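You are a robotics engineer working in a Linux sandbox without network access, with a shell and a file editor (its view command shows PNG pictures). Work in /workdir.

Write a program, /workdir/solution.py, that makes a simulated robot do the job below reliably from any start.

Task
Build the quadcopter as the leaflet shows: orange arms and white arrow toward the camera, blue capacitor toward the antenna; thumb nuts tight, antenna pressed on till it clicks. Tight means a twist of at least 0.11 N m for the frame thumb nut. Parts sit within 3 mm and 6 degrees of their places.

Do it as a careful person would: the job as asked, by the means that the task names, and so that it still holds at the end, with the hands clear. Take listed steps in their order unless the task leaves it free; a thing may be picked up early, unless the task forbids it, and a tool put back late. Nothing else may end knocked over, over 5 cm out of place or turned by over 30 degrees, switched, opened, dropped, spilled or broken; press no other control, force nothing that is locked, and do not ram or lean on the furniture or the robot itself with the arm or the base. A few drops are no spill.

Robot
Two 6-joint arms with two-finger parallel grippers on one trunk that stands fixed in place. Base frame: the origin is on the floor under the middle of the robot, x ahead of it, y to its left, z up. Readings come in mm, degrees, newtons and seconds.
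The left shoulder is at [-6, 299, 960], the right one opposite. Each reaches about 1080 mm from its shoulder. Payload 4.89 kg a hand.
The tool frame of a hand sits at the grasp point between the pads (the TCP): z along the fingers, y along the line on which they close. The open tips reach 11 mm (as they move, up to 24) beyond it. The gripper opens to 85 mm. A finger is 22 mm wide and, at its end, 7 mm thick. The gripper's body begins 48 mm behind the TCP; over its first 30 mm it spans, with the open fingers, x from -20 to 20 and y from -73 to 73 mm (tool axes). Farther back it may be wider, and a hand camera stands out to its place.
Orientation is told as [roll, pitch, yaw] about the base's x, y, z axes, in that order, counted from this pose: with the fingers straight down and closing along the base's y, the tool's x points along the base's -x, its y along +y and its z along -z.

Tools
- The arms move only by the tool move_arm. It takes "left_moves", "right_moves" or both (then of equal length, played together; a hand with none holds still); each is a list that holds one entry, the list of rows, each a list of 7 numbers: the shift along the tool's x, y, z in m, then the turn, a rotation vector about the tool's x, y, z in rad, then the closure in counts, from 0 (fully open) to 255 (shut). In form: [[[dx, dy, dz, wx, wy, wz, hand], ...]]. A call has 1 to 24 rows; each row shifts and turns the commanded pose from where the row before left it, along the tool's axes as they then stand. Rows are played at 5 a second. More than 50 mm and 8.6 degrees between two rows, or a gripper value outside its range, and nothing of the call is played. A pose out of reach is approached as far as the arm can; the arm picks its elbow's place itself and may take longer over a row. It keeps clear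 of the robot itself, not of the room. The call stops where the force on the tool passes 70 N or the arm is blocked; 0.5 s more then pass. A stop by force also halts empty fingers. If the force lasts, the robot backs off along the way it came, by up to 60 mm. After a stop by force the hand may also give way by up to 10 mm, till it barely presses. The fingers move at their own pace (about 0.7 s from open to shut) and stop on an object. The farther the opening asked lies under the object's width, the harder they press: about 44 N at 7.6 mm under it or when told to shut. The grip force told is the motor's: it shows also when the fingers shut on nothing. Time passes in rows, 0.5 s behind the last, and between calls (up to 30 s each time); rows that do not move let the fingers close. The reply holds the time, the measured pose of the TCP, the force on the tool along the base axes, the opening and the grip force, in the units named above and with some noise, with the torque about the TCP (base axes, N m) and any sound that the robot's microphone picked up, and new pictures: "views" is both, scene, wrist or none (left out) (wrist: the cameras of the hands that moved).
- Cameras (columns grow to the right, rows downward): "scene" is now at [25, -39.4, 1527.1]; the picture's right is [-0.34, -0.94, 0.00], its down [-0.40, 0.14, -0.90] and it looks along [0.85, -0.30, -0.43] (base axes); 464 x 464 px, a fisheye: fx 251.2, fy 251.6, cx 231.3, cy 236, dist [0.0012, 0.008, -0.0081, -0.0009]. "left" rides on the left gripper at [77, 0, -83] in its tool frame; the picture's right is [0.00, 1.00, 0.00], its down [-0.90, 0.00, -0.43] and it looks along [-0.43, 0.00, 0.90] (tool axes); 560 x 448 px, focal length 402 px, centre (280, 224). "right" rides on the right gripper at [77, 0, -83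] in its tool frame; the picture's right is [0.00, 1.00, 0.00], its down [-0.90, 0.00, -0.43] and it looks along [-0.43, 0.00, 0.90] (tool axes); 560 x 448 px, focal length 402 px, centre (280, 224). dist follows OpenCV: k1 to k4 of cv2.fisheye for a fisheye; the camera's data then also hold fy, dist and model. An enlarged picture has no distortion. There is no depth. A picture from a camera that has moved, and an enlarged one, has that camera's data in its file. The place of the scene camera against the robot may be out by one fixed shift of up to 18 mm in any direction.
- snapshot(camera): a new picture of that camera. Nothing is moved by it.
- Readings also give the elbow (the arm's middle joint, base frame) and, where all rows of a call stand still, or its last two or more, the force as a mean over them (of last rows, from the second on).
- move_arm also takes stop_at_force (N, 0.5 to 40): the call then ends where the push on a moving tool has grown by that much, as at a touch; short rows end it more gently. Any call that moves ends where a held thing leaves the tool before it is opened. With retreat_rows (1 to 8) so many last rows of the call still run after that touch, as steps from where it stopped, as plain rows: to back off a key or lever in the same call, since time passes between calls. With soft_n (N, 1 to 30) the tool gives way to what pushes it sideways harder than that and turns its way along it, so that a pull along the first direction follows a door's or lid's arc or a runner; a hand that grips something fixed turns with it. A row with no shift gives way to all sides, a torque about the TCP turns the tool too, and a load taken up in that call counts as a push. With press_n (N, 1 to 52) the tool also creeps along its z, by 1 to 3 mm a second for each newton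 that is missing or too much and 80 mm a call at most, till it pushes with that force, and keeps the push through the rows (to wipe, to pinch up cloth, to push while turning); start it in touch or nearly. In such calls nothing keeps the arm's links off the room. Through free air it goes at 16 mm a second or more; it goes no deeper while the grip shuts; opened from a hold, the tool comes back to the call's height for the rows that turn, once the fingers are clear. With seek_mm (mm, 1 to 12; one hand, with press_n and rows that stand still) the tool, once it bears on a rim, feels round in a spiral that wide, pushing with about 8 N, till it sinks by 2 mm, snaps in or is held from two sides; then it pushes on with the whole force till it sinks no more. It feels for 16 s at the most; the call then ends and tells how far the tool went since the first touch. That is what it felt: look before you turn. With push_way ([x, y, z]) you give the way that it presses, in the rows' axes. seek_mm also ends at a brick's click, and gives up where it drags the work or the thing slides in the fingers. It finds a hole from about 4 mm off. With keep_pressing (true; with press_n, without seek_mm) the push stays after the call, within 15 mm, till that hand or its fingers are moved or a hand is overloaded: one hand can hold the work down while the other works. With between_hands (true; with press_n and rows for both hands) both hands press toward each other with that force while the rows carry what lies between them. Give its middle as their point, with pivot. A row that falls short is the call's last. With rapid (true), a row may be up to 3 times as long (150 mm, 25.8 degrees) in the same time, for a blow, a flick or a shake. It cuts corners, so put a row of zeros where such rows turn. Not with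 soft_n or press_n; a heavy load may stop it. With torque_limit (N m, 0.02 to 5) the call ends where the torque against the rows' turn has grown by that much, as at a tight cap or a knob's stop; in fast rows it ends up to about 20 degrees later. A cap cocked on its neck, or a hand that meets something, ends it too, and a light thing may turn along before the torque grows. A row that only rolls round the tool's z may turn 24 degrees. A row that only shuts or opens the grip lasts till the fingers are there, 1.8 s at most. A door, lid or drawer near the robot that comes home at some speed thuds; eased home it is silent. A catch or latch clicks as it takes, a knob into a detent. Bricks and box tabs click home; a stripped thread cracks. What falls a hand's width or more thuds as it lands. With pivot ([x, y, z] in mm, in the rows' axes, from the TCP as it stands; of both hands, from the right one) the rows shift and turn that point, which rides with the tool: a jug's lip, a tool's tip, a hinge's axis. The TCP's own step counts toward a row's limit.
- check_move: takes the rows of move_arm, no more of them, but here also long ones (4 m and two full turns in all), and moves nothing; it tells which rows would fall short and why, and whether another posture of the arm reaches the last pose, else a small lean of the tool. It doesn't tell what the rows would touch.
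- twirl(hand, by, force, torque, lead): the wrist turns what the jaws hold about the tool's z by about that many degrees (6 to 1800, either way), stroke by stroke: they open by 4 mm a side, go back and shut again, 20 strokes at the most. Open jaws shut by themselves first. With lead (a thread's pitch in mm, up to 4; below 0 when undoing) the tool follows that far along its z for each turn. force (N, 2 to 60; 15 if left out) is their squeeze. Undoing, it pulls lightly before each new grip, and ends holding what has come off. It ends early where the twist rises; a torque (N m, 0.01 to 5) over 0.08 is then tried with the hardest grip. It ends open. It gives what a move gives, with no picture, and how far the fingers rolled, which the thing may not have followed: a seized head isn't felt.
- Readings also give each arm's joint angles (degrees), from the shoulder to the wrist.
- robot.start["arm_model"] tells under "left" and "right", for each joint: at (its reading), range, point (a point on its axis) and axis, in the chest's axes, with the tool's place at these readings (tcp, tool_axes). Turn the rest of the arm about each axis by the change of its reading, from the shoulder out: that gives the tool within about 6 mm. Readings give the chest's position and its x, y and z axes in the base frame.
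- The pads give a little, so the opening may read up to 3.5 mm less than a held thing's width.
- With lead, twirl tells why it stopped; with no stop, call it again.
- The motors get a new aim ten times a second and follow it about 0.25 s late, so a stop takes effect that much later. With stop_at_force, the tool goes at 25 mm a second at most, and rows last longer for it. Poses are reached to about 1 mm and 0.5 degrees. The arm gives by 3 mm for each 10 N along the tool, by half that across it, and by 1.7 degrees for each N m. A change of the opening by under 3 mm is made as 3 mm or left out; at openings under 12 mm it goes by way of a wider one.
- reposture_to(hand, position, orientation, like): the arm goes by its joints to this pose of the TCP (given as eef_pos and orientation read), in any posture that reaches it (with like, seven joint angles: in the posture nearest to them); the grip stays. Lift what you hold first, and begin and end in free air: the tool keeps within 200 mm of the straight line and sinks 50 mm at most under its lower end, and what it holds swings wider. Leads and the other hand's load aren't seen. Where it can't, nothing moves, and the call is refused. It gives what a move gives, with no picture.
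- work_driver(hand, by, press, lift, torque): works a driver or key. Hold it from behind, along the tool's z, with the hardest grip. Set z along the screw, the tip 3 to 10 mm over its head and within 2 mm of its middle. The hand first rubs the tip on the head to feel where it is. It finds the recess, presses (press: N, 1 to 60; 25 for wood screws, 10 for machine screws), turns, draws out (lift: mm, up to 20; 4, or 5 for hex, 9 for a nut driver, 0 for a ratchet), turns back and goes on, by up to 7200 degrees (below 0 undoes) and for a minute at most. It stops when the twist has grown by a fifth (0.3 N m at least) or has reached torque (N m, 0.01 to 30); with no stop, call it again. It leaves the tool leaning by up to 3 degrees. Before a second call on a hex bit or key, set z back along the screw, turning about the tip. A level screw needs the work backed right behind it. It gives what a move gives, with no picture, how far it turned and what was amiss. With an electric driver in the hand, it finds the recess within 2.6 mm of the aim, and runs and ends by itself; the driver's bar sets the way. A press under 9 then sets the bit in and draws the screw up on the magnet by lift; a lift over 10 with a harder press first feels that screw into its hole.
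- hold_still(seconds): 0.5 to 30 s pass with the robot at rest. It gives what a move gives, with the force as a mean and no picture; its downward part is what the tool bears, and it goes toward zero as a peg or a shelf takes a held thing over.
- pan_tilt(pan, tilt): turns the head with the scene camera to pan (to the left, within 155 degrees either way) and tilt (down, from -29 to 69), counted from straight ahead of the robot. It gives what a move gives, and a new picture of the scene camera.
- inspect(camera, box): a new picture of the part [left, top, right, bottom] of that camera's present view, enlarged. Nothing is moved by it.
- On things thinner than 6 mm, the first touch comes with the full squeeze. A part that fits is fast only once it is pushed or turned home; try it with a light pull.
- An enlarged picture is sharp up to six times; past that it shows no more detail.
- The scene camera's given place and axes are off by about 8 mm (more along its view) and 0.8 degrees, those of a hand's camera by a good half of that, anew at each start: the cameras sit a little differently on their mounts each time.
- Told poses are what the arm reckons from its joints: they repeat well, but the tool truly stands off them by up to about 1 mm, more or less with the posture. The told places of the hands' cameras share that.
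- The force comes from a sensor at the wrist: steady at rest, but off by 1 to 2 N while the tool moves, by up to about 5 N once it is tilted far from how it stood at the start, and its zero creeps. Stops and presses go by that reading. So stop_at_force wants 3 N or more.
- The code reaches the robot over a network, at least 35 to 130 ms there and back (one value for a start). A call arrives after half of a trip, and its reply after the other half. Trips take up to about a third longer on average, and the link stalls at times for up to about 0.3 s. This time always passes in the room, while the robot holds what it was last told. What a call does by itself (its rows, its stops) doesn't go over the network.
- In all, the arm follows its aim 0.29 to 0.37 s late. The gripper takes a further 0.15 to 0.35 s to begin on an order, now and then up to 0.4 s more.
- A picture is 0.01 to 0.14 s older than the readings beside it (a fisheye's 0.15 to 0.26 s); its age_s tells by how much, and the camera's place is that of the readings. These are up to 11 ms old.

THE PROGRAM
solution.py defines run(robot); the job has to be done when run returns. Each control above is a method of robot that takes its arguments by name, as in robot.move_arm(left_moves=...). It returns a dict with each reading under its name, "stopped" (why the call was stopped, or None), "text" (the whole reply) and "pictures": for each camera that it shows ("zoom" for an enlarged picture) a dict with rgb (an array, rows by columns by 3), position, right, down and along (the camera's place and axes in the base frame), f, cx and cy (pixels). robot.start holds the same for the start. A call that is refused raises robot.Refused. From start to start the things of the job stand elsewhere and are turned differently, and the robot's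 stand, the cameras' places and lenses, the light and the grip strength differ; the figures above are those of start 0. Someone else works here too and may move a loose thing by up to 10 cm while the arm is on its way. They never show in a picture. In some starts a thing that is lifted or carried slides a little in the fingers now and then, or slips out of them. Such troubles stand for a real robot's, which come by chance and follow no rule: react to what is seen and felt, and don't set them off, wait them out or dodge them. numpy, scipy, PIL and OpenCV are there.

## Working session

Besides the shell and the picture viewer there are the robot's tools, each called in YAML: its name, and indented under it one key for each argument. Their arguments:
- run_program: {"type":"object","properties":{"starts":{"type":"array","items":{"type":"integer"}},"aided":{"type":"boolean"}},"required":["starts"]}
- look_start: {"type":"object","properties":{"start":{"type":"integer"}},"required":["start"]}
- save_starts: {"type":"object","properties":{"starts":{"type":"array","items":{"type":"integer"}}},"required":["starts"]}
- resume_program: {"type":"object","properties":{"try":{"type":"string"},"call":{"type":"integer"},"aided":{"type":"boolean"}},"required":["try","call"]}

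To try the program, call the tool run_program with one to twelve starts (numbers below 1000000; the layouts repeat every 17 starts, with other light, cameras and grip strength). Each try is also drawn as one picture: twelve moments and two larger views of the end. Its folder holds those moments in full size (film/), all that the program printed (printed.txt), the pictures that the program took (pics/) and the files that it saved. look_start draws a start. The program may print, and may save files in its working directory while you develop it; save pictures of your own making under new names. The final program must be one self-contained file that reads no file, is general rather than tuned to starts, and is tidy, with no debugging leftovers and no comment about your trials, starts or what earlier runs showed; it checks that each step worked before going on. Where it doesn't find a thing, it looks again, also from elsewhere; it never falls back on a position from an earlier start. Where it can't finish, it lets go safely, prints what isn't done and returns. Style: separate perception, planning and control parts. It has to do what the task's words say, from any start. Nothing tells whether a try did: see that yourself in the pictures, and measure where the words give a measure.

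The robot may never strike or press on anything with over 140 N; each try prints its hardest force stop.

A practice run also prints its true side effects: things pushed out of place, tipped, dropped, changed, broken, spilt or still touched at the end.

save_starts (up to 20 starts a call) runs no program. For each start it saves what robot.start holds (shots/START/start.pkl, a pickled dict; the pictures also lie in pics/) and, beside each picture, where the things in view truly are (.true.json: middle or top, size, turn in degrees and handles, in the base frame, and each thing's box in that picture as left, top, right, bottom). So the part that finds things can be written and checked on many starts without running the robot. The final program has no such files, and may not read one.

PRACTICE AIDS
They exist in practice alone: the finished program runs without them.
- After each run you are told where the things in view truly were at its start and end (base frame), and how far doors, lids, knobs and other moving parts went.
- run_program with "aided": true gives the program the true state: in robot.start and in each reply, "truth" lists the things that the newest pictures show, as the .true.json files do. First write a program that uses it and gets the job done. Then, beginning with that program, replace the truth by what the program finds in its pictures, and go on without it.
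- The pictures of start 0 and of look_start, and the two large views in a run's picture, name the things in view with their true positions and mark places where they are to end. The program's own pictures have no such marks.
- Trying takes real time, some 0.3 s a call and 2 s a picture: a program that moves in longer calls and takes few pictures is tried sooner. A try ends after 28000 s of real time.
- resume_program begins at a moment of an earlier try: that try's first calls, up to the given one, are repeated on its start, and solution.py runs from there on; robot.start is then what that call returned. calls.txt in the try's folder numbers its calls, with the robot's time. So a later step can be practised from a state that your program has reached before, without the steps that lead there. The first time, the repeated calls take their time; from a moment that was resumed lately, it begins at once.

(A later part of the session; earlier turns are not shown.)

```bash
cd /workdir; grep -h site /tmp/a1.txt /tmp/a2.txt
```

```text
033_start306 site 842.7 -300.6 88.9 sup 0.89 |   0.6 deg  0.8 mm (0.81) |   1.8 deg  1.8 mm (0.82) |   0.7 deg  0.8 mm (0.77) |   0.2 deg  0.3 mm (0.78)
033_start307 site 893.1 -290.7 88.9 sup 0.88 |   0.6 deg  0.9 mm (0.79) |   1.0 deg  1.0 mm (0.77) |   0.1 deg  0.5 mm (0.78) |   0.3 deg  0.3 mm (0.69)
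033_start308 site 787.8 -252.0 90.5 sup 0.89 |  -2.0 deg  1.8 mm (0.82) |   1.0 deg  1.0 mm (0.78) |  -1.2 deg  1.6 mm (0.80) |  -0.8 deg  1.3 mm (0.67)
033_start309 site 788.8 -189.1 89.8 sup 0.90 |  -0.9 deg  1.1 mm (0.83) |  -0.3 deg  0.4 mm (0.81) |  -0.8 deg  1.1 mm (0.76) |   0.2 deg  0.3 mm (0.68)
034_start310 site 791.3 -302.8 88.0 sup 0.83 |   1.0 deg  1.5 mm (0.72) |   2.7 deg  2.8 mm (0.81) |   1.0 deg  0.9 mm (0.71) |   0.4 deg  0.7 mm (0.64)
034_start311 site 792.6 -287.5 -90.3 sup 0.91 |  -1.0 deg  1.4 mm (0.71) |   0.7 deg  0.7 mm (0.73) |   0.9 deg  1.3 mm (0.69) |   0.8 deg  0.9 mm (0.77)
034_start312 site 790.3 -188.8 87.9 sup 0.90 |   1.2 deg  1.4 mm (0.77) |   1.0 deg  1.1 mm (0.85) |   1.1 deg  1.2 mm (0.78) |   1.7 deg  1.6 mm (0.71)
034_start313 site 741.7 -188.3 -91.8 sup 0.89 |   0.9 deg  0.8 mm (0.74) |   1.8 deg  1.6 mm (0.70) |   1.4 deg  1.9 mm (0.69) |   1.6 deg  2.0 mm (0.84)
```

```bash
cd /workdir; for s in 217 218; do echo == $s; grep -n -E "measure_drone|drone |together|fitted|FIT|tight" runs/032_start$s/log.txt | cut -c1-150 | awk 'NR%1==0' | tail -42; done
```

```text
== 217
171:#203  hover drone [-0.06 -0.24 0.03 | -0.00 0.01 -0.14] 0.94 79.51 part [-0.01 -0.05 -0.21 | -0.06 -0.16 -0.18] 0.86 234.30
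174:#211  seated clamp plate [0.16 0.22 0.43 | 0.38 0.19 -0.17] 0.85 183.73 drone (791.27 -300.51 740.27 y89.93 l0.06) 0.79 183.09
188:#229  drone (791.54 -300.64 739.91 y89.91 l0.02) 0.74 421.05
190:#233  hover drone [0.28 0.37 0.20 | 0.01 -0.03 -0.07] 0.83 252.02 part [-0.16 0.04 -0.10 | -0.01 0.37 -0.21] 0.88 266.10
193:#243  seated speed controller [0.51 -0.34 0.50 | 0.10 0.13 0.09] 0.79 227.34 drone (791.35 -301.01 740.15 y89.83 l0.02) 0.88 217.59
214:#276  drone (791.78 -300.31 740.13 y89.93 l0.05) 0.79 598.95
216:#280  hover drone [-0.12 0.60 0.10 | 0.02 0.02 -0.08] 0.85 286.91 part [-0.04 0.02 -0.05 | -0.05 -0.13 0.02] 0.96 282.97
219:#288  seated flight controller [-0.32 0.30 0.19 | -0.01 0.01 -0.01] 0.84 249.09 drone (791.50 -300.44 740.26 y89.87 l0.09) 0.87 307.51
230:#303  drone (791.00 -300.29 739.98 y89.78 l0.04) 0.83 662.17
233:#307  hover drone [-0.16 -0.27 0.06 | 0.01 -0.01 0.01] 1.00 74.20 part [-0.20 -0.05 0.19 | 0.04 0.41 -0.05] 0.62 105.20
236:#314  seated nose camera [0.09 -0.00 -0.54 | -0.52 0.15 -0.10] 0.81 150.39 drone (791.00 -300.68 740.14 y89.78 l0.08) 0.87 527.98
248:#328  drone (791.08 -300.54 740.15 y89.92 l0.07) 0.87 694.86
250:#332  hover drone [-0.10 -0.21 -0.02 | -0.02 0.04 0.22] 0.81 343.54 part [0.12 -0.12 -0.00 | 0.00 0.00 -0.00] 1.00 15.61
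253:#339  seated standoff [-0.20 0.41 0.43 | -0.20 0.41 0.15] 0.76 41.15 drone (791.14 -300.66 740.23 y90.06 l0.14) 0.84 470.91
264:#352  drone (791.22 -300.58 739.96 y89.90 l0.04) 0.84 815.36
266:#356  hover drone [0.30 0.07 -0.01 | -0.03 -0.02 0.02] 0.75 301.42 part [0.03 0.05 -0.01 | 0.01 0.00 0.00] 1.00 20.24
269:#363  seated standoff [0.26 -0.22 0.71 | -0.09 0.46 0.15] 0.79 42.08 drone (791.33 -300.36 739.97 y89.87 l0.08) 0.80 660.99
280:#376  drone (791.16 -300.44 740.17 y89.95 l0.09) 0.84 857.69
282:#380  hover drone [-0.01 -0.06 0.04 | -0.02 0.01 -0.09] 0.94 347.60 part [-0.03 0.08 -0.07 | -0.02 0.01 -0.00] 0.97 27.35
285:#387  seated standoff [0.11 0.33 0.60 | 0.02 0.36 0.04] 0.90 46.99 drone (791.25 -300.29 740.10 y89.98 l0.14) 0.83 810.81
295:#401  drone (791.26 -300.46 740.20 y89.84 l0.01) 0.77 835.78
297:#405  hover drone [-0.17 0.14 0.02 | 0.03 0.01 -0.02] 0.82 426.24 part [0.15 0.00 -0.02 | 0.05 0.01 -0.00] 0.97 26.61
300:#413  seated standoff [0.06 -0.01 0.20 | 0.24 0.57 0.11] 0.84 44.54 drone (791.21 -300.78 740.33 y89.89 l0.03) 0.77 513.78
317:#434  drone (790.83 -300.65 740.05 y89.95 l0.03) 0.78 654.47
319:#438  hover drone [0.02 -0.61 0.03 | -0.02 -0.01 0.09] 0.73 109.10 part [-0.22 -0.08 0.18 | -0.03 -0.15 -0.08] 0.97 507.10
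322:#445  seated top plate [-0.13 0.35 0.57 | 0.36 0.17 0.20] 0.96 511.78 drone (791.30 -300.44 740.05 y89.87 l0.04) 0.80 156.82
336:#458  drone (791.54 -300.61 740.26 y90.24 l0.03) 0.78 809.94
338:#462  hover drone [0.05 0.12 0.16 | 0.03 0.03 -0.16] 0.89 537.93 part [-0.15 0.04 0.05 | -0.00 0.01 0.01] 0.97 47.80
349:#497   tighten [0.   0.12 0.12 0.14 0.17 0.19 0.22] -0.03 -0.38 [-2.  -0.3  5.2] 17.20
362:#515  drone (790.65 -300.69 740.28 y89.50 l0.02) 0.89 897.08
364:#519  hover drone [0.02 0.18 -0.02 | -0.00 0.00 0.02] 0.98 225.82 part [-0.09 -0.25 -0.03 | -0.01 0.01 -0.00] 0.96 45.17
375:#554   tighten [0.   0.12 0.14 0.15 0.17 0.19 0.23] -0.05 -0.18 [-2.  -0.2  5.2] 17.20
389:#572  drone (791.32 -300.80 740.05 y90.17 l0.03) 0.81 659.86
391:#576  hover drone [0.42 -0.14 -0.06 | 0.01 0.02 -0.33] 0.92 214.19 part [-0.17 0.14 -0.05 | 0.05 0.01 -0.01] 1.00 46.03
402:#607   tighten [0.   0.12 0.18 0.19 0.23] -0.06 -0.25 [-1.9 -0.2  5.3] 17.20
441:#645  drone (791.04 -300.85 740.18 y89.95 l0.06) 0.82 902.01
443:#649  hover drone [0.08 0.19 0.08 | -0.06 0.01 -0.12] 0.83 503.38 part [-0.10 -0.16 -0.12 | -0.03 0.00 0.00] 0.99 49.25
454:#683   tighten [0.   0.11 0.13 0.17 0.19 0.21] -0.03 -0.87 [-1.7  0.   5.2] 17.20
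474:#720  drone (791.67 -300.29 740.25 y89.66 l0.02) 0.87 946.68
476:#724  hover drone [0.15 0.22 -0.03 | -0.05 -0.00 0.06] 0.79 381.06 part [-0.18 0.03 0.10 | 0.08 0.01 0.01] 0.93 94.97
485:#740  drone (791.51 -299.93 740.02 y89.58 l0.02) 0.76 617.53
486:#742  drone (791.51 -300.08 740.18 y89.72 l0.02) 0.91 774.00
== 218
173:#220  hover drone [0.14 -0.08 0.01 | -0.00 -0.02 -0.19] 0.92 64.62 part [0.04 0.04 -0.19 | -0.08 -0.20 0.06] 0.95 225.64
176:#229  seated clamp plate [-0.40 -0.38 0.55 | -0.40 0.00 -0.09] 0.82 180.10 drone (789.73 -190.84 740.14 y-89.93 l0.02) 0.86 192.97
187:#244  drone (789.64 -190.83 740.03 y-89.71 l0.02) 0.71 359.76
189:#248  hover drone [-0.04 0.20 0.10 | 0.05 -0.02 -0.32] 0.94 244.45 part [-0.00 -0.03 -0.03 | -0.05 0.14 -0.08] 0.92 279.52
192:#255  seated speed controller [0.34 -0.32 0.45 | 0.15 0.54 -0.81] 0.90 258.22 drone (790.04 -190.68 740.28 y-89.47 l0.10) 0.86 171.63
216:#294  drone (789.43 -191.36 740.11 y-89.79 l0.02) 0.73 519.26
218:#298  hover drone [-0.29 0.46 0.04 | 0.04 0.03 -0.40] 0.83 292.24 part [0.03 0.08 -0.04 | -0.00 -0.11 0.07] 0.99 295.85
221:#306  seated flight controller [-0.03 -0.01 0.59 | -0.20 0.17 -0.18] 0.94 264.66 drone (790.06 -191.31 740.16 y-90.07 l0.10) 0.73 254.99
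232:#320  drone (789.50 -191.10 740.06 y-90.00 l0.09) 0.83 729.40
234:#324  hover drone [-0.45 0.23 0.02 | -0.00 -0.00 0.04] 1.00 46.89 part [0.20 0.04 -0.13 | -0.03 -0.48 0.08] 0.76 123.74
237:#331  seated nose camera [-0.06 0.12 0.11 | 0.18 0.33 0.21] 0.83 153.19 drone (789.97 -191.20 739.96 y-90.17 l0.08) 0.89 548.16
249:#344  drone (789.74 -191.18 740.08 y-90.05 l0.03) 0.83 796.52
251:#348  hover drone [-0.12 0.19 0.05 | 0.04 -0.02 -0.05] 0.80 286.15 part [0.14 -0.11 -0.04 | 0.00 0.01 -0.00] 1.00 18.97
254:#357  seated standoff [-0.42 0.08 0.96 | 0.00 0.35 0.34] 0.79 39.88 drone (790.38 -191.81 740.34 y-90.38 l0.13) 0.83 639.30
265:#370  drone (790.33 -191.69 740.17 y-90.42 l0.01) 0.85 840.11
267:#374  hover drone [0.22 -0.04 -0.01 | -0.01 0.00 0.08] 0.74 290.48 part [0.10 0.09 -0.06 | 0.05 0.01 0.00] 1.00 22.27
270:#382  seated standoff [-0.24 0.21 0.20 | 0.07 0.41 0.30] 0.88 45.44 drone (790.38 -191.71 740.26 y-90.38 l0.02) 0.81 447.02
280:#396  drone (790.28 -191.62 740.55 y-90.23 l0.08) 0.79 929.62
282:#400  hover drone [-0.07 -0.05 -0.06 | -0.01 -0.01 0.15] 0.91 464.29 part [0.24 -0.13 0.02 | -0.02 0.00 0.01] 0.94 15.90
285:#408  seated standoff [-0.26 -0.02 0.28 | 0.04 0.70 0.17] 0.93 55.34 drone (790.07 -191.88 740.70 y-89.96 l0.12) 0.87 557.57
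295:#423  drone (790.15 -192.22 740.32 y-90.07 l0.03) 0.85 927.25
297:#427  hover drone [0.03 0.37 0.23 | -0.02 0.06 0.28] 0.80 264.48 part [-0.06 -0.01 -0.06 | 0.02 0.01 0.00] 0.81 15.10
300:#434  seated standoff [0.01 -0.33 0.06 | -0.28 0.41 0.21] 0.82 39.15 drone (790.14 -192.05 740.50 y-90.13 l0.04) 0.86 756.02
309:#449  drone (790.39 -191.94 740.11 y-90.09 l0.03) 0.77 647.25
311:#453  hover drone [-0.07 -0.05 0.01 | 0.00 0.00 -0.15] 0.65 69.89 part [-0.07 0.04 0.03 | -0.01 -0.07 0.04] 0.98 525.32
314:#460  seated top plate [-0.00 -0.33 0.30 | -0.28 0.11 -0.10] 0.98 523.84 drone (790.29 -191.58 740.04 y-90.02 l0.03) 0.77 143.53
329:#473  drone (790.53 -191.74 740.57 y-90.11 l0.17) 0.93 854.67
331:#477  hover drone [0.09 -0.46 0.04 | 0.01 -0.01 -0.01] 0.93 192.32 part [-0.07 -0.14 -0.02 | -0.02 0.00 -0.01] 1.00 50.42
342:#508   tighten [0.   0.16 0.2  0.23] -0.01 -0.47 [-2.8 -1.5  6. ] 17.10
358:#524  drone (790.68 -192.56 740.20 y-90.27 l0.01) 0.74 813.14
360:#528  hover drone [0.07 0.08 0.04 | 0.09 -0.00 -0.05] 0.85 381.75 part [-0.00 0.03 -0.02 | 0.01 0.00 0.00] 1.00 48.37
371:#562   tighten [0.   0.11 0.13 0.17 0.19 0.22] 0.00 -0.62 [-1.2 -1.4  7. ] 17.10
398:#597  drone (790.59 -192.75 740.30 y-90.28 l0.05) 0.85 881.43
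400:#601  hover drone [-0.16 -0.28 -0.16 | 0.11 0.03 0.20] 0.87 439.48 part [0.02 0.01 0.03 | -0.00 0.00 0.00] 1.00 47.66
411:#636   tighten [0.   0.09 0.1  0.13 0.16 0.17 0.21] 0.00 -0.22 [-2.9 -1.9  6.4] 17.10
440:#671  drone (790.59 -193.26 739.91 y-90.34 l0.07) 0.93 694.80
442:#675  hover drone [-0.67 -0.03 0.03 | 0.00 -0.00 -0.21] 0.98 210.93 part [0.13 0.17 0.00 | 0.03 0.00 -0.01] 0.99 46.15
453:#714   tighten [0.   0.09 0.12 0.14 0.18 0.22] 0.00 0.32 [-1.8 -1.4  8.9] 17.10
473:#750  drone (792.11 -192.81 740.07 y-90.71 l0.10) 0.88 558.79
475:#754  hover drone [-0.51 -0.29 0.03 | 0.00 0.03 0.16] 0.84 295.13 part [-0.17 0.04 0.12 | 0.00 0.02 -0.00] 0.98 93.33
485:#772  drone (791.44 -192.28 740.18 y-90.64 l0.02) 0.88 783.00
486:#774  drone (791.23 -192.54 740.20 y-90.61 l0.01) 0.92 774.71
```

```bash
cd /workdir; grep -n -i -E "twist|screw|stroke" runs/032_start218/log.txt | cut -c1-220 | head -24; grep -n "DEV" src/i_handling.py | head -30
```

```text
334:#481   stroke 160  2.13 [-2.3 -0.1  3.9] 0.02 18.20
335:#484   stroke 490  2.23 [-1.9 -0.9  4. ] 0.02 17.90
336:#487   stroke 819  1.43 [-0.9 -0.9  3.2] 0.02 17.10
337:#490   stroke 1149  0.43 [-0.8 -0.7  2.7] 0.02 18.20
338:#493   stroke 1479  0.03 [-1.8 -1.   2.8] 0.02 17.90
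339:#496   stroke 1809  -0.57 [-1.8 -0.4  3.9] 0.02 16.70
340:#499   stroke 2140  0.03 [-2.5 -1.   4. ] 0.06 17.90
341:#502   stroke 2167 stopped in row 4 (right hand): the torque grew by the amount asked; th -0.47 [-0.4 -0.6  0.5] -0.06 17.10
363:#533   stroke 170  1.78 [-1.  -1.3  5. ] 0.03 17.10
364:#536   stroke 499  2.08 [-2.  -1.3  4.3] 0.01 17.90
365:#539   stroke 829  1.28 [-2.3 -2.3  5. ] 0.01 18.20
366:#542   stroke 1159  0.68 [ 1.6 -0.7  4. ] 0.02 17.10
367:#545   stroke 1488  -0.32 [-1.1 -1.5  5.3] 0.02 17.90
368:#548   stroke 1818  -0.72 [-1.  0.  3.] 0.01 18.20
369:#551   stroke 2147  -1.02 [-0.7 -1.1  3. ] 0.09 17.10
370:#554   stroke 2180 stopped in row 5 (right hand): the torque grew by the amount asked; th -0.72 [ 1. -1.  2.] -0.02 17.10
403:#606   stroke 160  2.08 [ 2.3 -1.3  4. ] 0.03 17.10
404:#609   stroke 489  3.28 [-1.  -1.5  2.8] 0.01 18.20
405:#612   stroke 818  2.78 [-1.9 -1.3  4.3] 0.02 17.90
406:#615   stroke 1147  1.88 [-1.2 -1.6  4.3] 0.03 17.10
407:#618   stroke 1477  0.98 [-0.9 -1.6  2.8] 0.02 17.90
408:#621   stroke 1808  -0.12 [-0.4 -1.2  3. ] 0.01 18.20
409:#624   stroke 2137  -0.52 [-0.5 -1.2  3.1] 0.01 16.70
410:#627   stroke 2184 stopped in row 5 (right hand): the torque grew by the amount asked; th -0.62 [ 1.  -1.3  0.2] -0.01 16.70
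49:        DEV['robot'].lifting(hand)  #dev
74:        DEV['drop'] = None  #dev
148:            DEV['drop'] = None  #dev
```

```bash
cd /workdir; cat build.py; echo ------; cat dev/begin.py; echo ------; cat dev/state_in.py; echo -----; cat dev/nolimit.py; echo ------; cat dev/devtools.py; echo -----; cat dev/sub.py; tail -5 runs/034_start310/calls.txt
```

```text
import glob,sys,re
# build.py            -> dev/lib.py
# build.py dev [files] -> solution.py with dev lines and extra files ; build.py final -> clean solution.py
src=''.join(open(f).read() for f in sorted(glob.glob('/workdir/src/*.py')))
tools=open('/workdir/dev/devtools.py').read()
open('/workdir/dev/lib.py','w').write(src+tools)
if sys.argv[1:2]==['dev']:
    open('/workdir/solution.py','w').write(src+tools+''.join('\n\n'+open(f).read() for f in sys.argv[2:]))
if sys.argv[1:2]==['final']:
    open('/workdir/solution.py','w').write(''.join(l for l in src.splitlines(True) if not l.rstrip().endswith('#dev')))
------
def begin(robot,run,tag):
    robot=Spy(robot); first=_pickle.load(open('/workdir/runs/%s/replies.pkl'%run,'rb'))[2]
    robot.start={**{k:first[k] for k in('arm_model','chest position','chest axes')},**robot.start}
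    if 'left_eef_pos' not in robot.start: robot.start.update(robot.hold_still(seconds=0.5))
    job=Job(robot); restore(job,_pickle.load(open('/workdir/runs/%s/state_%s.pkl'%(run,tag),'rb'))); return job
------
STATE=b'\x80\x04\x95\xb9\r\x00\x00\x00\x00\x00\x00}\x94(\x8c\x05loose\x94]\x94(\x8c\tthumb nut\x94\x8c\x16numpy._core.multiarray\x94\x8c\x0c_reconstruct\x94\x93\x94\x8c\x05numpy\x94\x8c\x07ndarray\x94\x93\x94K\x00\x85\x94C\x01b\x94\x87\x94R\x94(K\x01K\x04K\x04\x86\x94h\x07\x8c\x05dtype\x94\x93\x94\x8c\x02f8\x94\x89\x88\x87\x94R\x94(K\x03\x8c\x01<\x94NNNJ\xff\xff\xff\xffJ\xff\xff\xff\xffK\x00t\x94b\x89C\x80\x00\x00\x00\x00\x00\x00\xf0?\x00\x00\x00\x00\x00\x00\x00\x00\x00\x00\x00\x00\x00\x00\x00\x00\x00\x00\x00\x00\x00\xb8\x88@\x00\x00\x00\x00\x00\x00\x00\x00\x00\x00\x00\x00\x00\x00\xf0?\x00\x00\x00\x00\x00\x00\x00\x00\x00\x00\x00\x00\x00\xb0}\xc0\x00\x00\x00\x00\x00\x00\x00\x00\x00\x00\x00\x00\x00\x00\x00\x00\x00\x00\x00\x00\x00\x00\xf0?fffff@\x87@\x00\x00\x00\x00\x00\x00\x00\x00\x00\x00\x00\x00\x00\x00\x00\x00\x00\x00\x00\x00\x00\x00\x00\x00\x00\x00\x00\x00\x00\x00\xf0?\x94t\x94b\x86\x94h\x03h\x06h\tK\x00\x85\x94h\x0b\x87\x94R\x94(K\x01K\x04K\x04\x86\x94h\x13\x89C\x80\x00\x00\x00\x00\x00\x00\xf0?\x00\x00\x00\x00\x00\x00\x00\x00\x00\x00\x00\x00\x00\x00\x00\x00\x00\x00\x00\x00\x00\x08\x8c@\x00\x00\x00\x00\x00\x00\x00\x00\x00\x00\x00\x00\x00\x00\xf0?\x00\x00\x00\x00\x00\x00\x00\x00\x00\x00\x00\x00\x00`\x82\xc0\x00\x00\x00\x00\x00\x00\x00\x00\x00\x00\x00\x00\x00\x00\x00\x00\x00\x00\x00\x00\x00\x00\xf0?fffff@\x87@\x00\x00\x00\x00\x00\x00\x00\x00\x00\x00\x00\x00\x00\x00\x00\x00\x00\x00\x00\x00\x00\x00\x00\x00\x00\x00\x00\x00\x00\x00\xf0?\x94t\x94b\x86\x94\x8c\x07antenna\x94h\x06h\tK\x00\x85\x94h\x0b\x87\x94R\x94(K\x01K\x04K\x04\x86\x94h\x13\x89C\x80\x00\x00\x00\x00\x00\x00\xf0?\x00\x00\x00\x00\x00\x00\x00\x00\x00\x00\x00\x00\x00\x00\x00\x00\x00\x00\x00\x00\x00\x08\x8c@\x00\x00\x00\x00\x00\x00\x00\x00\x00\x00\x00\x00\x00\x00\xf0?\x00\x00\x00\x00\x00\x00\x00\x00\x00\x00\x00\x00\x00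 `@\x00\x00\x00\x00\x00\x00\x00\x00\x00\x00\x00\x00\x00\x00\x00\x00\x00\x00\x00\x00\x00\x00\xf0?\x00\x00\x00\x00\x00@\x87@\x00\x00\x00\x00\x00\x00\x00\x00\x00\x00\x00\x00\x00\x00\x00\x00\x00\x00\x00\x00\x00\x00\x00\x00\x00\x00\x00\x00\x00\x00\xf0?\x94t\x94b\x86\x94h\x03h\x06h\tK\x00\x85\x94h\x0b\x87\x94R\x94(K\x01K\x04K\x04\x86\x94h\x13\x89C\x80\x00\x00\x00\x00\x00\x00\xf0?\x00\x00\x00\x00\x00\x00\x00\x00\x00\x00\x00\x00\x00\x00\x00\x00\x00\x00\x00\x00\x008\x90@\x00\x00\x00\x00\x00\x00\x00\x00\x00\x00\x00\x00\x00\x00\xf0?\x00\x00\x00\x00\x00\x00\x00\x00\x00\x00\x00\x00\x00\xd0\x80\xc0\x00\x00\x00\x00\x00\x00\x00\x00\x00\x00\x00\x00\x00\x00\x00\x00\x00\x00\x00\x00\x00\x00\xf0?fffff \x87@\x00\x00\x00\x00\x00\x00\x00\x00\x00\x00\x00\x00\x00\x00\x00\x00\x00\x00\x00\x00\x00\x00\x00\x00\x00\x00\x00\x00\x00\x00\xf0?\x94t\x94b\x86\x94h\x03h\x06h\tK\x00\x85\x94h\x0b\x87\x94R\x94(K\x01K\x04K\x04\x86\x94h\x13\x89C\x80\x00\x00\x00\x00\x00\x00\xf0?\x00\x00\x00\x00\x00\x00\x00\x00\x00\x00\x00\x00\x00\x00\x00\x00\x00\x00\x00\x00\x00\xc8\x8e@\x00\x00\x00\x00\x00\x00\x00\x00\x00\x00\x00\x00\x00\x00\xf0?\x00\x00\x00\x00\x00\x00\x00\x00\x00\x00\x00\x00\x00 \x82\xc0\x00\x00\x00\x00\x00\x00\x00\x00\x00\x00\x00\x00\x00\x00\x00\x00\x00\x00\x00\x00\x00\x00\xf0?fffff \x87@\x00\x00\x00\x00\x00\x00\x00\x00\x00\x00\x00\x00\x00\x00\x00\x00\x00\x00\x00\x00\x00\x00\x00\x00\x00\x00\x00\x00\x00\x00\xf0?\x94t\x94b\x86\x94e\x8c\x06fitted\x94]\x94(\x8c\x10orange motor arm\x94h\x06h\tK\x00\x85\x94h\x0b\x87\x94R\x94(K\x01K\x04K\x04\x86\x94h\x13\x89C\x80\xd4;\x7ff\x9e\xa0\xe6?\xd5;\x7ff\x9e\xa0\xe6\xbf\xa9\xc6\xc2\x8fbQ(\xbc\x00\x00\x00\x00\x00\x00@@\xd4;\x7ff\x9e\xa0\xe6?\xd9;\x7ff\x9e\xa0\xe6?\xa7\xea\xa1P\xf79:< \x00\x00\x00\x00\x005@\xee\x86\xde6qZ#<c\x02\x03\x8eu\x8a;<\x08\x00\x00\x00\x00\x00\xf0?@\x00\x00\x00\x00\x00&@\x00\x00\x00\x00\x00\x00\x00\x00\x00\x00\x00\x00\x00\x00\x00\x00\x00\x00\x00\x00\x00\x00\x00\x00\x00\x00\x00\x00\x00\x00\xf0?\x94t\x94b\x86\x94h8h\x06h\tK\x00\x85\x94h\x0b\x87\x94R\x94(K\x01K\x04K\x04\x86\x94h\x13\x89C\x80\xd5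;\x7ff\x9e\xa0\xe6?\xd1;\x7ff\x9e\xa0\xe6?G6\xc5L62\x13<\x08\x00\x00\x00\x00\x00@@\xd1;\x7ff\x9e\xa0\xe6\xbf\xce;\x7ff\x9e\xa0\xe6?\x91S=\xb0\xcda<<\x00\x00\x00\x00\x00\x005\xc0\x9c\xe2v"B\x1d$\xbc\xbb\xd0%\xf2\x16:><\x06\x00\x00\x00\x00\x00\xf0?\x00\x00\x00\x00\x00\x00&@\x00\x00\x00\x00\x00\x00\x00\x00\x00\x00\x00\x00\x00\x00\x00\x00\x00\x00\x00\x00\x00\x00\x00\x00\x00\x00\x00\x00\x00\x00\xf0?\x94t\x94b\x86\x94\x8c\x0eteal motor arm\x94h\x06h\tK\x00\x85\x94h\x0b\x87\x94R\x94(K\x01K\x04K\x04\x86\x94h\x10\x8c\x02f8\x94\x89\x88\x87\x94R\x94(K\x03h\x14NNNJ\xff\xff\xff\xffJ\xff\xff\xff\xffK\x00t\x94b\x89C\x80\xc4;\x7ff\x9e\xa0\xe6\xbf\xc8;\x7ff\x9e\xa0\xe6?H@\x9c\xcbr\x828\xbc\x00\x00\x00\x00\x00\x00@\xc0\xbc;\x7ff\x9e\xa0\xe6\xbf\xbf;\x7ff\x9e\xa0\xe6\xbf\x8d\xdc\xe3\x13\x85\x06E<\x00\x00\x00\x00\x00\x005\xc0\xd7[\x8e\x88#\xa7%\xbc`\x1d\xe5\x03\x16?H\xbc\x01\x00\x00\x00\x00\x00\xf0?\x00\x00\x00\x00\x00\x00&@\x00\x00\x00\x00\x00\x00\x00\x00\x00\x00\x00\x00\x00\x00\x00\x00\x00\x00\x00\x00\x00\x00\x00\x00\x00\x00\x00\x00\x00\x00\xf0?\x94t\x94b\x86\x94hGh\x06h\tK\x00\x85\x94h\x0b\x87\x94R\x94(K\x01K\x04K\x04\x86\x94h\x10\x8c\x02f8\x94\x89\x88\x87\x94R\x94(K\x03h\x14NNNJ\xff\xff\xff\xffJ\xff\xff\xff\xffK\x00t\x94b\x89C\x80\xbd;\x7ff\x9e\xa0\xe6\xbf\xbb;\x7ff\x9e\xa0\xe6\xbf\x07\xfd@\xf57\x8f!\xbc\xf0\xff\xff\xff\xff\xff?\xc0\xb7;\x7ff\x9e\xa0\xe6?\xb4;\x7ff\x9e\xa0\xe6\xbf\xab\xba\xee\xc4\x911B<\xc0\xff\xff\xff\xff\xff4@\x06\xd1\xfa\x0e\x1fJ@<?\xa3\x04\x97&\xc84\xbc\xf2\xff\xff\xff\xff\xff\xef?\x00\x00\x00\x00\x00\x00&@\x00\x00\x00\x00\x00\x00\x00\x00\x00\x00\x00\x00\x00\x00\x00\x00\x00\x00\x00\x00\x00\x00\x00\x00\x00\x00\x00\x00\x00\x00\xf0?\x94t\x94b\x86\x94\x8c\x0bclamp plate\x94h\x06h\tK\x00\x85\x94h\x0b\x87\x94R\x94(K\x01K\x04K\x04\x86\x94hY\x89C\x80\xdd\xff\xff\xff\xff\xff\xef?7\xfbJ\x9f\xd3?\xb3\xbc\x00\x9b\xbc\x1e\xfd\x03\x11<\x00\x00\x00\x00\x00\x00\x00\x007\xfbJ\x9f\xd3?\xb3\xbc\xd8\xff\xff\xff\xff\xff\xef?#\xaf\xf8J\x93\xbf\x1c<\x00\x00\x00\x00\x00\x00@\xbd\x00\x9b\xbc\x1e\xfd\x03\x11<#\xaf\xf8J\x93\xbf\x1c<\xed\xff\xff\xff\xff\xff\xef?\x00\x00\x00\x00\x00\x000@\x00\x00\x00\x00\x00\x00\x00\x00\x00\x00\x00\x00\x00\x00\x00\x00\x00\x00\x00\x00\x00\x00\x00\x00\x00\x00\x00\x00\x00\x00\xf0?\x94t\x94b\x86\x94\x8c\x10speed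 controller\x94h\x06h\tK\x00\x85\x94h\x0b\x87\x94R\x94(K\x01K\x04K\x04\x86\x94hY\x89C\x80\xd2\xff\xff\xff\xff\xff\xef?#\x9dz\xa4t:\xb3\xbc\xf6~e\x83\x95\xab\xf1\xbb\x00\x00\x00\x00\x00\x00\x00\x00#\x9dz\xa4t:\xb3\xbc\xd4\xff\xff\xff\xff\xff\xef?\xae\xa3\x05\x8f\xa1\xf42<\x00\x00\x00\x00\x00\x00\x00\x00\xf6~e\x83\x95\xab\xf1\xbb\xae\xa3\x05\x8f\xa1\xf42<\xe7\xff\xff\xff\xff\xff\xef?\xe0\xff\xff\xff\xff\x7f5@\x00\x00\x00\x00\x00\x00\x00\x00\x00\x00\x00\x00\x00\x00\x00\x00\x00\x00\x00\x00\x00\x00\x00\x00\x00\x00\x00\x00\x00\x00\xf0?\x94t\x94b\x86\x94\x8c\x11flight controller\x94h\x06h\tK\x00\x85\x94h\x0b\x87\x94R\x94(K\x01K\x04K\x04\x86\x94hY\x89C\x80\xcf\xff\xff\xff\xff\xff\xef?\x16\xb4\x12\xff!M\xb3\xbc\x90\x17eL\xe2\xd0\x03<\x00\x00\x00\x00\x00\x00\x00\x00\x16\xb4\x12\xff!M\xb3\xbc\xd1\xff\xff\xff\xff\xff\xef?JI\x97\xdb2\x1a=<\x00\x00\x00\x00\x00\x00@\xbd\x90\x17eL\xe2\xd0\x03<JI\x97\xdb2\x1a=<\xe2\xff\xff\xff\xff\xff\xef?\x00\x00\x00\x00\x00\x80=@\x00\x00\x00\x00\x00\x00\x00\x00\x00\x00\x00\x00\x00\x00\x00\x00\x00\x00\x00\x00\x00\x00\x00\x00\x00\x00\x00\x00\x00\x00\xf0?\x94t\x94b\x86\x94\x8c\x0bnose camera\x94h\x06h\tK\x00\x85\x94h\x0b\x87\x94R\x94(K\x01K\x04K\x04\x86\x94hY\x89C\x80\xbd\xff\xff\xff\xff\xff\xef?\x92W\x8dZ\xcbL\xb3\xbc{\r\xdb\x13\xc3\xde\x1c<\xc0\xff\xff\xff\xff\xffN@\x92W\x8dZ\xcbL\xb3\xbc\xbf\xff\xff\xff\xff\xff\xef?=\x1f\xf4l\xd2\xd7#<\x00\x00\x00\x00\x00\x00@={\r\xdb\x13\xc3\xde\x1c<=\x1f\xf4l\xd2\xd7#<\xd6\xff\xff\xff\xff\xff\xef?\xc0\xff\xff\xff\xff\xff%@\x00\x00\x00\x00\x00\x00\x00\x00\x00\x00\x00\x00\x00\x00\x00\x00\x00\x00\x00\x00\x00\x00\x00\x00\x00\x00\x00\x00\x00\x00\xf0?\x94t\x94b\x86\x94\x8c\x08standoff\x94h\x06h\tK\x00\x85\x94h\x0b\x87\x94R\x94(K\x01K\x04K\x04\x86\x94h\x10\x8c\x02f8\x94\x89\x88\x87\x94R\x94(K\x03h\x14NNNJ\xff\xff\xff\xffJ\xff\xff\xff\xffK\x00t\x94b\x89C\x80uLX\xe8z\xb6\xeb\xbf\xca\xff\xff\xff\xff\xff\xdf?\x9f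;Fp^\x1c\'\xbc\xd0\xff\xff\xff\xff\xff?@\xc4\xff\xff\xff\xff\xff\xdf\xbfyLX\xe8z\xb6\xeb\xbfT\xd9<\x1b\xaa\xc0,<\xc0\xff\xff\xff\xff\xff4@{\xa9JF\xb1\x9f\t<\xa4\xc2\xab\xd6\x7f\xb09\xbc\xd6\xff\xff\xff\xff\xff\xef?\x00\x00\x00\x00\x00\x802@\x00\x00\x00\x00\x00\x00\x00\x00\x00\x00\x00\x00\x00\x00\x00\x00\x00\x00\x00\x00\x00\x00\x00\x00\x00\x00\x00\x00\x00\x00\xf0?\x94t\x94b\x86\x94h~h\x06h\tK\x00\x85\x94h\x0b\x87\x94R\x94(K\x01K\x04K\x04\x86\x94h\x85\x89C\x80\xca\xbeHG\xdd\xe8\xee?b\x06\x93\xc1}\x90\xd0?\xf1{\xb8\xa0\x03\xc7A\xbc\xa8\xff\xff\xff\xff\xff?@p\x06\x93\xc1}\x90\xd0\xbf\xd1\xbeHG\xdd\xe8\xee?\xb4\xf9\x82\n\xb6\xda\x16<\xe0\xff\xff\xff\xff\xff4\xc0t\xe3\xa6\xe3\xc3\xa3?\xbc\xc0x\xd9Cc4\xc5\xbb\xc9\xff\xff\xff\xff\xff\xef?\xe0\xff\xff\xff\xff\x7f2@\x00\x00\x00\x00\x00\x00\x00\x00\x00\x00\x00\x00\x00\x00\x00\x00\x00\x00\x00\x00\x00\x00\x00\x00\x00\x00\x00\x00\x00\x00\xf0?\x94t\x94b\x86\x94h~h\x06h\tK\x00\x85\x94h\x0b\x87\x94R\x94(K\x01K\x04K\x04\x86\x94h\x85\x89C\x80RLX\xe8z\xb6\xeb\xbf\xa1\xff\xff\xff\xff\xff\xdf?\xbc\xb7\x04\xceH\xe0J\xbc\xa0\xff\xff\xff\xff\xff?\xc0\xa8\xff\xff\xff\xff\xff\xdf\xbf_LX\xe8z\xb6\xeb\xbf\x0f\xe9\xa1%\x82a3<\xc0\xff\xff\xff\xff\xff4\xc0>\x8a\xf8g\x86\xde@<\\\xd7\xae\xb5\x7f\xcaE\xbc\xbe\xff\xff\xff\xff\xff\xef?\xe0\xff\xff\xff\xff\x7f2@\x00\x00\x00\x00\x00\x00\x00\x00\x00\x00\x00\x00\x00\x00\x00\x00\x00\x00\x00\x00\x00\x00\x00\x00\x00\x00\x00\x00\x00\x00\xf0?\x94t\x94b\x86\x94h~h\x06h\tK\x00\x85\x94h\x0b\x87\x94R\x94(K\x01K\x04K\x04\x86\x94h\x85\x89C\x80NLX\xe8z\xb6\xeb?\x9b\xff\xff\xff\xff\xff\xdf?\xbb{Q\x8c\x16TM\xbc\xa0\xff\xff\xff\xff\xff?\xc0\xaf\xff\xff\xff\xff\xff\xdf\xbfWLX\xe8z\xb6\xeb?\xe8Zu>\x8f\xc78<\xc0\xff\xff\xff\xff\xff4@bD\xd0~\xdc\x84T\xbcx0.\xab\xf4\x16#\xbc\xba\xff\xff\xff\xff\xff\xef?\xe0\xff\xff\xff\xff\x7f2@\x00\x00\x00\x00\x00\x00\x00\x00\x00\x00\x00\x00\x00\x00\x00\x00\x00\x00\x00\x00\x00\x00\x00\x00\x00\x00\x00\x00\x00\x00\xf0?\x94t\x94b\x86\x94\x8c\ttop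 plate\x94h\x06h\tK\x00\x85\x94h\x0b\x87\x94R\x94(K\x01K\x04K\x04\x86\x94h\x85\x89C\x80\x93\xff\xff\xff\xff\xff\xef?\xc5c\xb8}\xefF\xb2\xbc\xb2\xab\xc7>q\x85H\xbc\x00\x00\x00\x00\x00\x00\x00\x00\xc5c\xb8}\xefF\xb2\xbc\x9a\xff\xff\xff\xff\xff\xef?\x00c!u \xc6\xfe;\x00\x00\x00\x00\x00\x00@\xbd\xb2\xab\xc7>q\x85H\xbc\x00c!u \xc6\xfe;\xba\xff\xff\xff\xff\xff\xef?\xd0\xff\xff\xff\xff?G@\x00\x00\x00\x00\x00\x00\x00\x00\x00\x00\x00\x00\x00\x00\x00\x00\x00\x00\x00\x00\x00\x00\x00\x00\x00\x00\x00\x00\x00\x00\xf0?\x94t\x94b\x86\x94e\x8c\x05plate\x94h\x06h\tK\x00\x85\x94h\x0b\x87\x94R\x94(K\x01K\x04K\x04\x86\x94h\x85\x89C\x80\xe1\xad$L}\xffc\xbf${\xe7\xa7\xd9\xff\xef\xbf\xa3\xd4?m6\xa9v?\xbe\xa7\xfc\xf9hj\x8a@\xdc\xe8\xa2\xd9\xf7\xff\xef?\t\xdfB\xac\xc8\xefc\xbf Nn\x08$HV?X\x94~x\x8c\xddp\xc0\xfbR\x80<\x90\x0fV\xbf>\x1a\xa8\xd6\xab\xacv?\xc1% \xf7\xdd\xff\xef?m:\x94\x89 &\x87@\x00\x00\x00\x00\x00\x00\x00\x00\x00\x00\x00\x00\x00\x00\x00\x00\x00\x00\x00\x00\x00\x00\x00\x00\x00\x00\x00\x00\x00\x00\xf0?\x94t\x94b\x8c\x04call\x94Ku\x8c\x07closure\x94]\x94(K\x00KBeu.'
-----
DEV['limit']=12
------


# ---------------- development tools ----------------
import time as _time, pickle as _pickle
DEV={'n':0,'save':True,'t0':_time.time(),'robot':None}
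def fmt(T): return '(%.2f %.2f %.2f y%.2f l%.2f)'%(*T[:3,3],heading(T),lean(T))
def fmte(E): return '[%.2f %.2f %.2f | %.2f %.2f %.2f]'%(*E[:3,3],*np.degrees(to_vector(E)))
def log(*a):
    r=DEV['robot']; t=' '.join(['#%d'%(r.n if r else 0),*[('%.2f'%x if isinstance(x,(float,np.floating)) else str(x)) for x in a]])
    if DEV.get('file'): DEV['file'].write(t+'\n'); DEV['file'].flush()
    elif not DEV.get('quiet'): print(t,flush=True)
def overlay(view,bodies,others=(),scale=1,reach=1.0,hand=False,gamma=0.75):
    im=(255*(np.clip(view.rgb,0,255)/255)**gamma).astype(np.uint8)
    im=cv2.resize(im,None,fx=scale,fy=scale,interpolation=cv2.INTER_CUBIC)
    P=lambda p:tuple(int(round(x)) for x in ((p+0.5)*scale-0.5)*16)
    for b in bodies:
        c=expected_contour(view,b,[o for o in list(bodies)+list(others) if o is not b],spacing=4)
        if not len(c.points): continue
        t,f,cl=find_edges(view,b.pose,c,reach); m,_,_,ps=edge_terms(view,b.pose,c,t)
        for p,ff,mm,s in zip(view.project(place(b.pose,c.points)),f,m,ps):
            col=(255,0,255) if not ff else ((0,255,0) if abs(mm)<2.5*np.hypot(.12,.4*s) else (255,255,0))
            cv2.circle(im,P(p),14,col,-1,cv2.LINE_AA,4)
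    if hand:
        for pc in view.hand.pieces:
            h=cv2.convexHull(np.clip(view.project(place(view.hand.pose,pc.vertices))*scale,-2e4,2e4).astype(np.int32)); cv2.polylines(im,[h],True,(0,255,255),1)
    return im
def show(tag,views,bodies,others=(),hand=False):
    if not DEV['save']: return
    r=DEV['robot']
    desc=lambda b:(getattr(b.shape,'name',None) or ('drone',[(q.kind.name,q.seat) for q in DEV['job'].bench.fitted]),b.pose)
    _pickle.dump(dict(tag=tag,n=r.n,views=[(v.call,v.told,v.eye.error,v.eye.gains,v.hand.pose,v.opening) for v in views],bodies=[desc(b) for b in bodies],others=[desc(b) for b in others]),r.g); r.g.flush()
    for i,v in enumerate(views):
        cv2.imwrite('o%04d_%s%d.jpg'%(r.n if r else 0,tag,i),overlay(v,bodies,others,hand=hand)[::-1,::-1,::-1])
class Spy:
    def __init__(s,robot):
        s.r=robot; s.start=robot.start; s.Refused=robot.Refused; s.n=0; s.time=0; DEV['robot']=s; s.f=open('replies.pkl','wb'); s.truth={}; s.g=open('shows.pkl','wb'); s.keep('start',{},robot.start); DEV['file']=open('log.txt','w')
    def keep(s,name,kw,r):
        r=dict(r); r['pictures']={k:{**p,'rgb':cv2.imencode('.png',p['rgb'])[1]} for k,p in (r.get('pictures') or {}).items()}
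        _pickle.dump((name,kw,r),s.f); s.f.flush()
    def __getattr__(s,name):
        def plain(**kw):
            r=getattr(s.r,name)(**kw); s.n+=1; s.keep(name,kw,r); s.truth=r.get('truth') or s.truth; s.time=r.get('time',s.time); return r
        def call(**kw):
            d=DEV.get('drop'); key=d and d[1].side+'_moves'
            if d and d[1].load and key in kw and s.time+0.2*(len(kw[key][0])-1)>d[0]:
                rows=kw[key][0]; k=max(0,int((d[0]-s.time)/0.2)); h=d[1]; c=int(255*(1-min(h.opening+9,85)/85.2)); DEV['drop']=None; DEV['drops']=DEV.get('drops',0)+1
                rows=rows[:k]+[r[:6]+[c] for r in (rows[k:k+3]+[[0.]*7]*3)[:3]]
                plain(**{**kw,key:[rows[-24:] if len(rows)<=24 else rows[:21]+rows[-3:]]}); r=dict(plain(**{key:[[[0.]*6+[255]]]})); r['stopped']='DROPPED by harness'
                log('DROP',h.load.part.kind.name,'at',r[h.side+'_eef_pos'],'opening',r[h.side+'_gripper_width']); return r
            return plain(**kw)
        return call
    def lifting(s,hand):
        rng=np.random.default_rng(); p=DEV.get('p_drop',{}); p=p.get(hand.load.part.kind.name,p.get('*',0))*0.3**DEV.get('drops',0)
        DEV['drop']=(s.time+rng.uniform(1,DEV.get('t_drop',13)),hand) if rng.random()<p else None
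NAMES={'bottom plate':BOTTOM_PLATE,'orange motor arm':ORANGE_ARM,'teal motor arm':TEAL_ARM,'standoff':STANDOFF,'clamp plate':CLAMP_PLATE,'speed controller board':SPEED_CONTROLLER,'flight controller board':FLIGHT_CONTROLLER,'nose camera':NOSE_CAMERA,'top plate':TOP_PLATE,'frame thumb nut':NUT,'tail antenna':ANTENNA}
KN={k.name:k for k in [*NAMES.values(),ARM_TRAY,PLATE_TRAY,LEAFLET]}
def state(job):
    b=job.bench
    return dict(loose=[(q.kind.name,q.pose) for q in b.loose],fitted=[(q.kind.name,q.seat) for q in b.fitted],site=b.site,outline=b.outline,fixtures=[(q.shape.name,q.pose) for q in b.fixtures],
        call=DEV['robot'].n,hands=[(h.closure,h.eye.error,h.eye.gains) for h in job.arms.hands])
def dump(job,tag): _pickle.dump(state(job),open('state_%s.pkl'%tag,'wb'))
def restore(job,d):
    b=job.bench; b.site=d['site']; b.outline=d['outline']; b.loose=[Part(KN[n],T) for n,T in d['loose']]; b.fixtures=[Body(KN[n],T) for n,T in d['fixtures']]
    for n,S in d['fitted']:
        p=Part(KN[n],S); b.loose.append(p); b.add_to_drone(p,S)
    for h,(c,e,g) in zip(job.arms.hands,d['hands']): h.closure,h.eye.error,h.eye.gains=c,e,g; h.kinematics.bench_ends=b.outline[np.abs(b.outline[:,1])>0.9]
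def truth_of(part):
    c=[t for t in DEV['robot'].truth if NAMES.get(t['name']) is part.kind]
    if not c: return 'no truth'
    t=min(c,key=lambda t:np.linalg.norm(np.array(t['centre'])-part.centre)); p=360/len(part.kind.turns)
    return 'err %s yaw %.0f lean %.0f/%.0f'%((part.centre-t['centre']).round(1),0 if part.kind.round else (heading(part.pose)-t['yaw']+p/2)%p-p/2,lean(part.pose),t['tilt'])
-----
def sub(f,a,b):
    s=open('/workdir/src/'+f).read(); assert s.count(a)==1,(f,a,s.count(a)); open('/workdir/src/'+f,'w').write(s.replace(a,b))
def between(f,a,b,new):
    s=open('/workdir/src/'+f).read(); assert s.count(a)==1,(f,a,s.count(a)); i=s.index(a); j=s.index(b,i) if b else len(s); open('/workdir/src/'+f,'w').write(s[:i]+new+s[j:])
826 1755.7 s move_arm
827 1755.8 s snapshot
828 1761.0 s move_arm
829 1761.1 s snapshot
830 1765.5 s move_arm
```

```bash
cd /workdir; cp -r src src_034; grep -n "#dev" src/h_looking.py src/j_job.py | cut -c1-200; grep -n -A8 "def add_to_drone" src/d_bench.py; grep -n -A12 "def inspect_drone" src/h_looking.py; grep -n -B1 -A6 "def inspect\|def build\|^def run" src/j_job.py
```

```text
src/h_looking.py:62:        show("cal", views, [part])  #dev
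src/h_looking.py:114:        log("examined", part.kind.name, fmt(fit.pose), fit.support, fit.length)  #dev
src/h_looking.py:115:        show("take", views, [part.at(fit.pose)], bench.bodies(but=[part]))  #dev
src/j_job.py:20:        DEV['job'] = self  #dev
src/j_job.py:24:        dump(self, 'survey')  #dev
src/j_job.py:27:            log("=== step", len(self.bench.fitted), kind.name); dump(self, len(self.bench.fitted)); DEV['troubles'] = DEV['drops'] = 0  #dev
src/j_job.py:43:                log("TROUBLE", trouble, __import__('traceback').format_exc() if isinstance(trouble, MISREADINGS) else '')  #dev
src/j_job.py:44:                DEV['troubles'] = DEV.get('troubles', 0) + 1  #dev
src/j_job.py:45:                if DEV['troubles'] > DEV.get('limit', 6): raise Impasse("dev limit")  #dev
src/j_job.py:74:        dump(self, 'c%d' % DEV['robot'].n)  #dev
src/j_job.py:75:        log("plan", move.part.kind.name, move.hand.side, move.cost, fmt(move.part.pose), *(("DRAG", fmt(move.tool), move.way.round()) if isinstance(move, Drag) else (move.final, fmt(mo
src/j_job.py:109:                log("fell into place")  #dev
src/j_job.py:118:        dump(self, 'noway%d' % DEV['robot'].n)  #dev
src/j_job.py:139:    robot = Spy(robot)  #dev
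59:    def add_to_drone(self, part, seat):
60-        """From now on the part is seen as one with the bottom plate. Arms have too much play to steer by."""
61-        pieces = self.drone_shape.pieces if self.fitted else []
62-        self.drone_shape = Shape(pieces + [piece.moved(seat, part.kind not in MOTOR_ARMS) for piece in part.pieces])
63-        self.loose.remove(part)
64-        self.fitted.append(part)
65-        part.seat = seat
66-
67-    def trays(self):
122:    def inspect_drone(self):
123-        """The fitted parts that two views from opposite sides do not show in their places."""
124-        hand, views = self.arms.right, []
125-        hand.set_opening(FULLY_OPEN)
126-        for yaw in (70, -70):
127-            if self.aim_camera(hand, self.bench.drone().centre, 300, yaw, 30):
128-                views.append(hand.wide_view())
129-                self.bench.measure_drone(views[-1])
130-        return self.bench.out_of_place(views)
21-
22:    def build(self):
23-        self.persist(self.scout.survey, attempts=4)
24-        dump(self, 'survey')  #dev
25-        self.persist(self.place_bottom_plate)
26-        for kind, seat in LEAFLET_STEPS:
27-            log("=== step", len(self.bench.fitted), kind.name); dump(self, len(self.bench.fitted)); DEV['troubles'] = DEV['drops'] = 0  #dev
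28-            self.persist(self.advance, kind, seat)
--
122-
123:    def inspect(self):
124-        unseen = [part.kind.name for part in self.scout.inspect_drone()]
125-        print(f"Fitted, but not seen in place: {', '.join(unseen)}." if unseen else "The quadcopter is built.")
126-        return True
127-
128-    def withdraw(self):
129-        """Sets down what is still held and takes both hands away."""
--
137-
138:def run(robot):
139-    robot = Spy(robot)  #dev
140-    job = Job(robot)
141-    try:
142-        job.build()
143-    except Impasse as impasse:
144-        steps = [BOTTOM_PLATE] + [kind for kind, _ in LEAFLET_STEPS]
```

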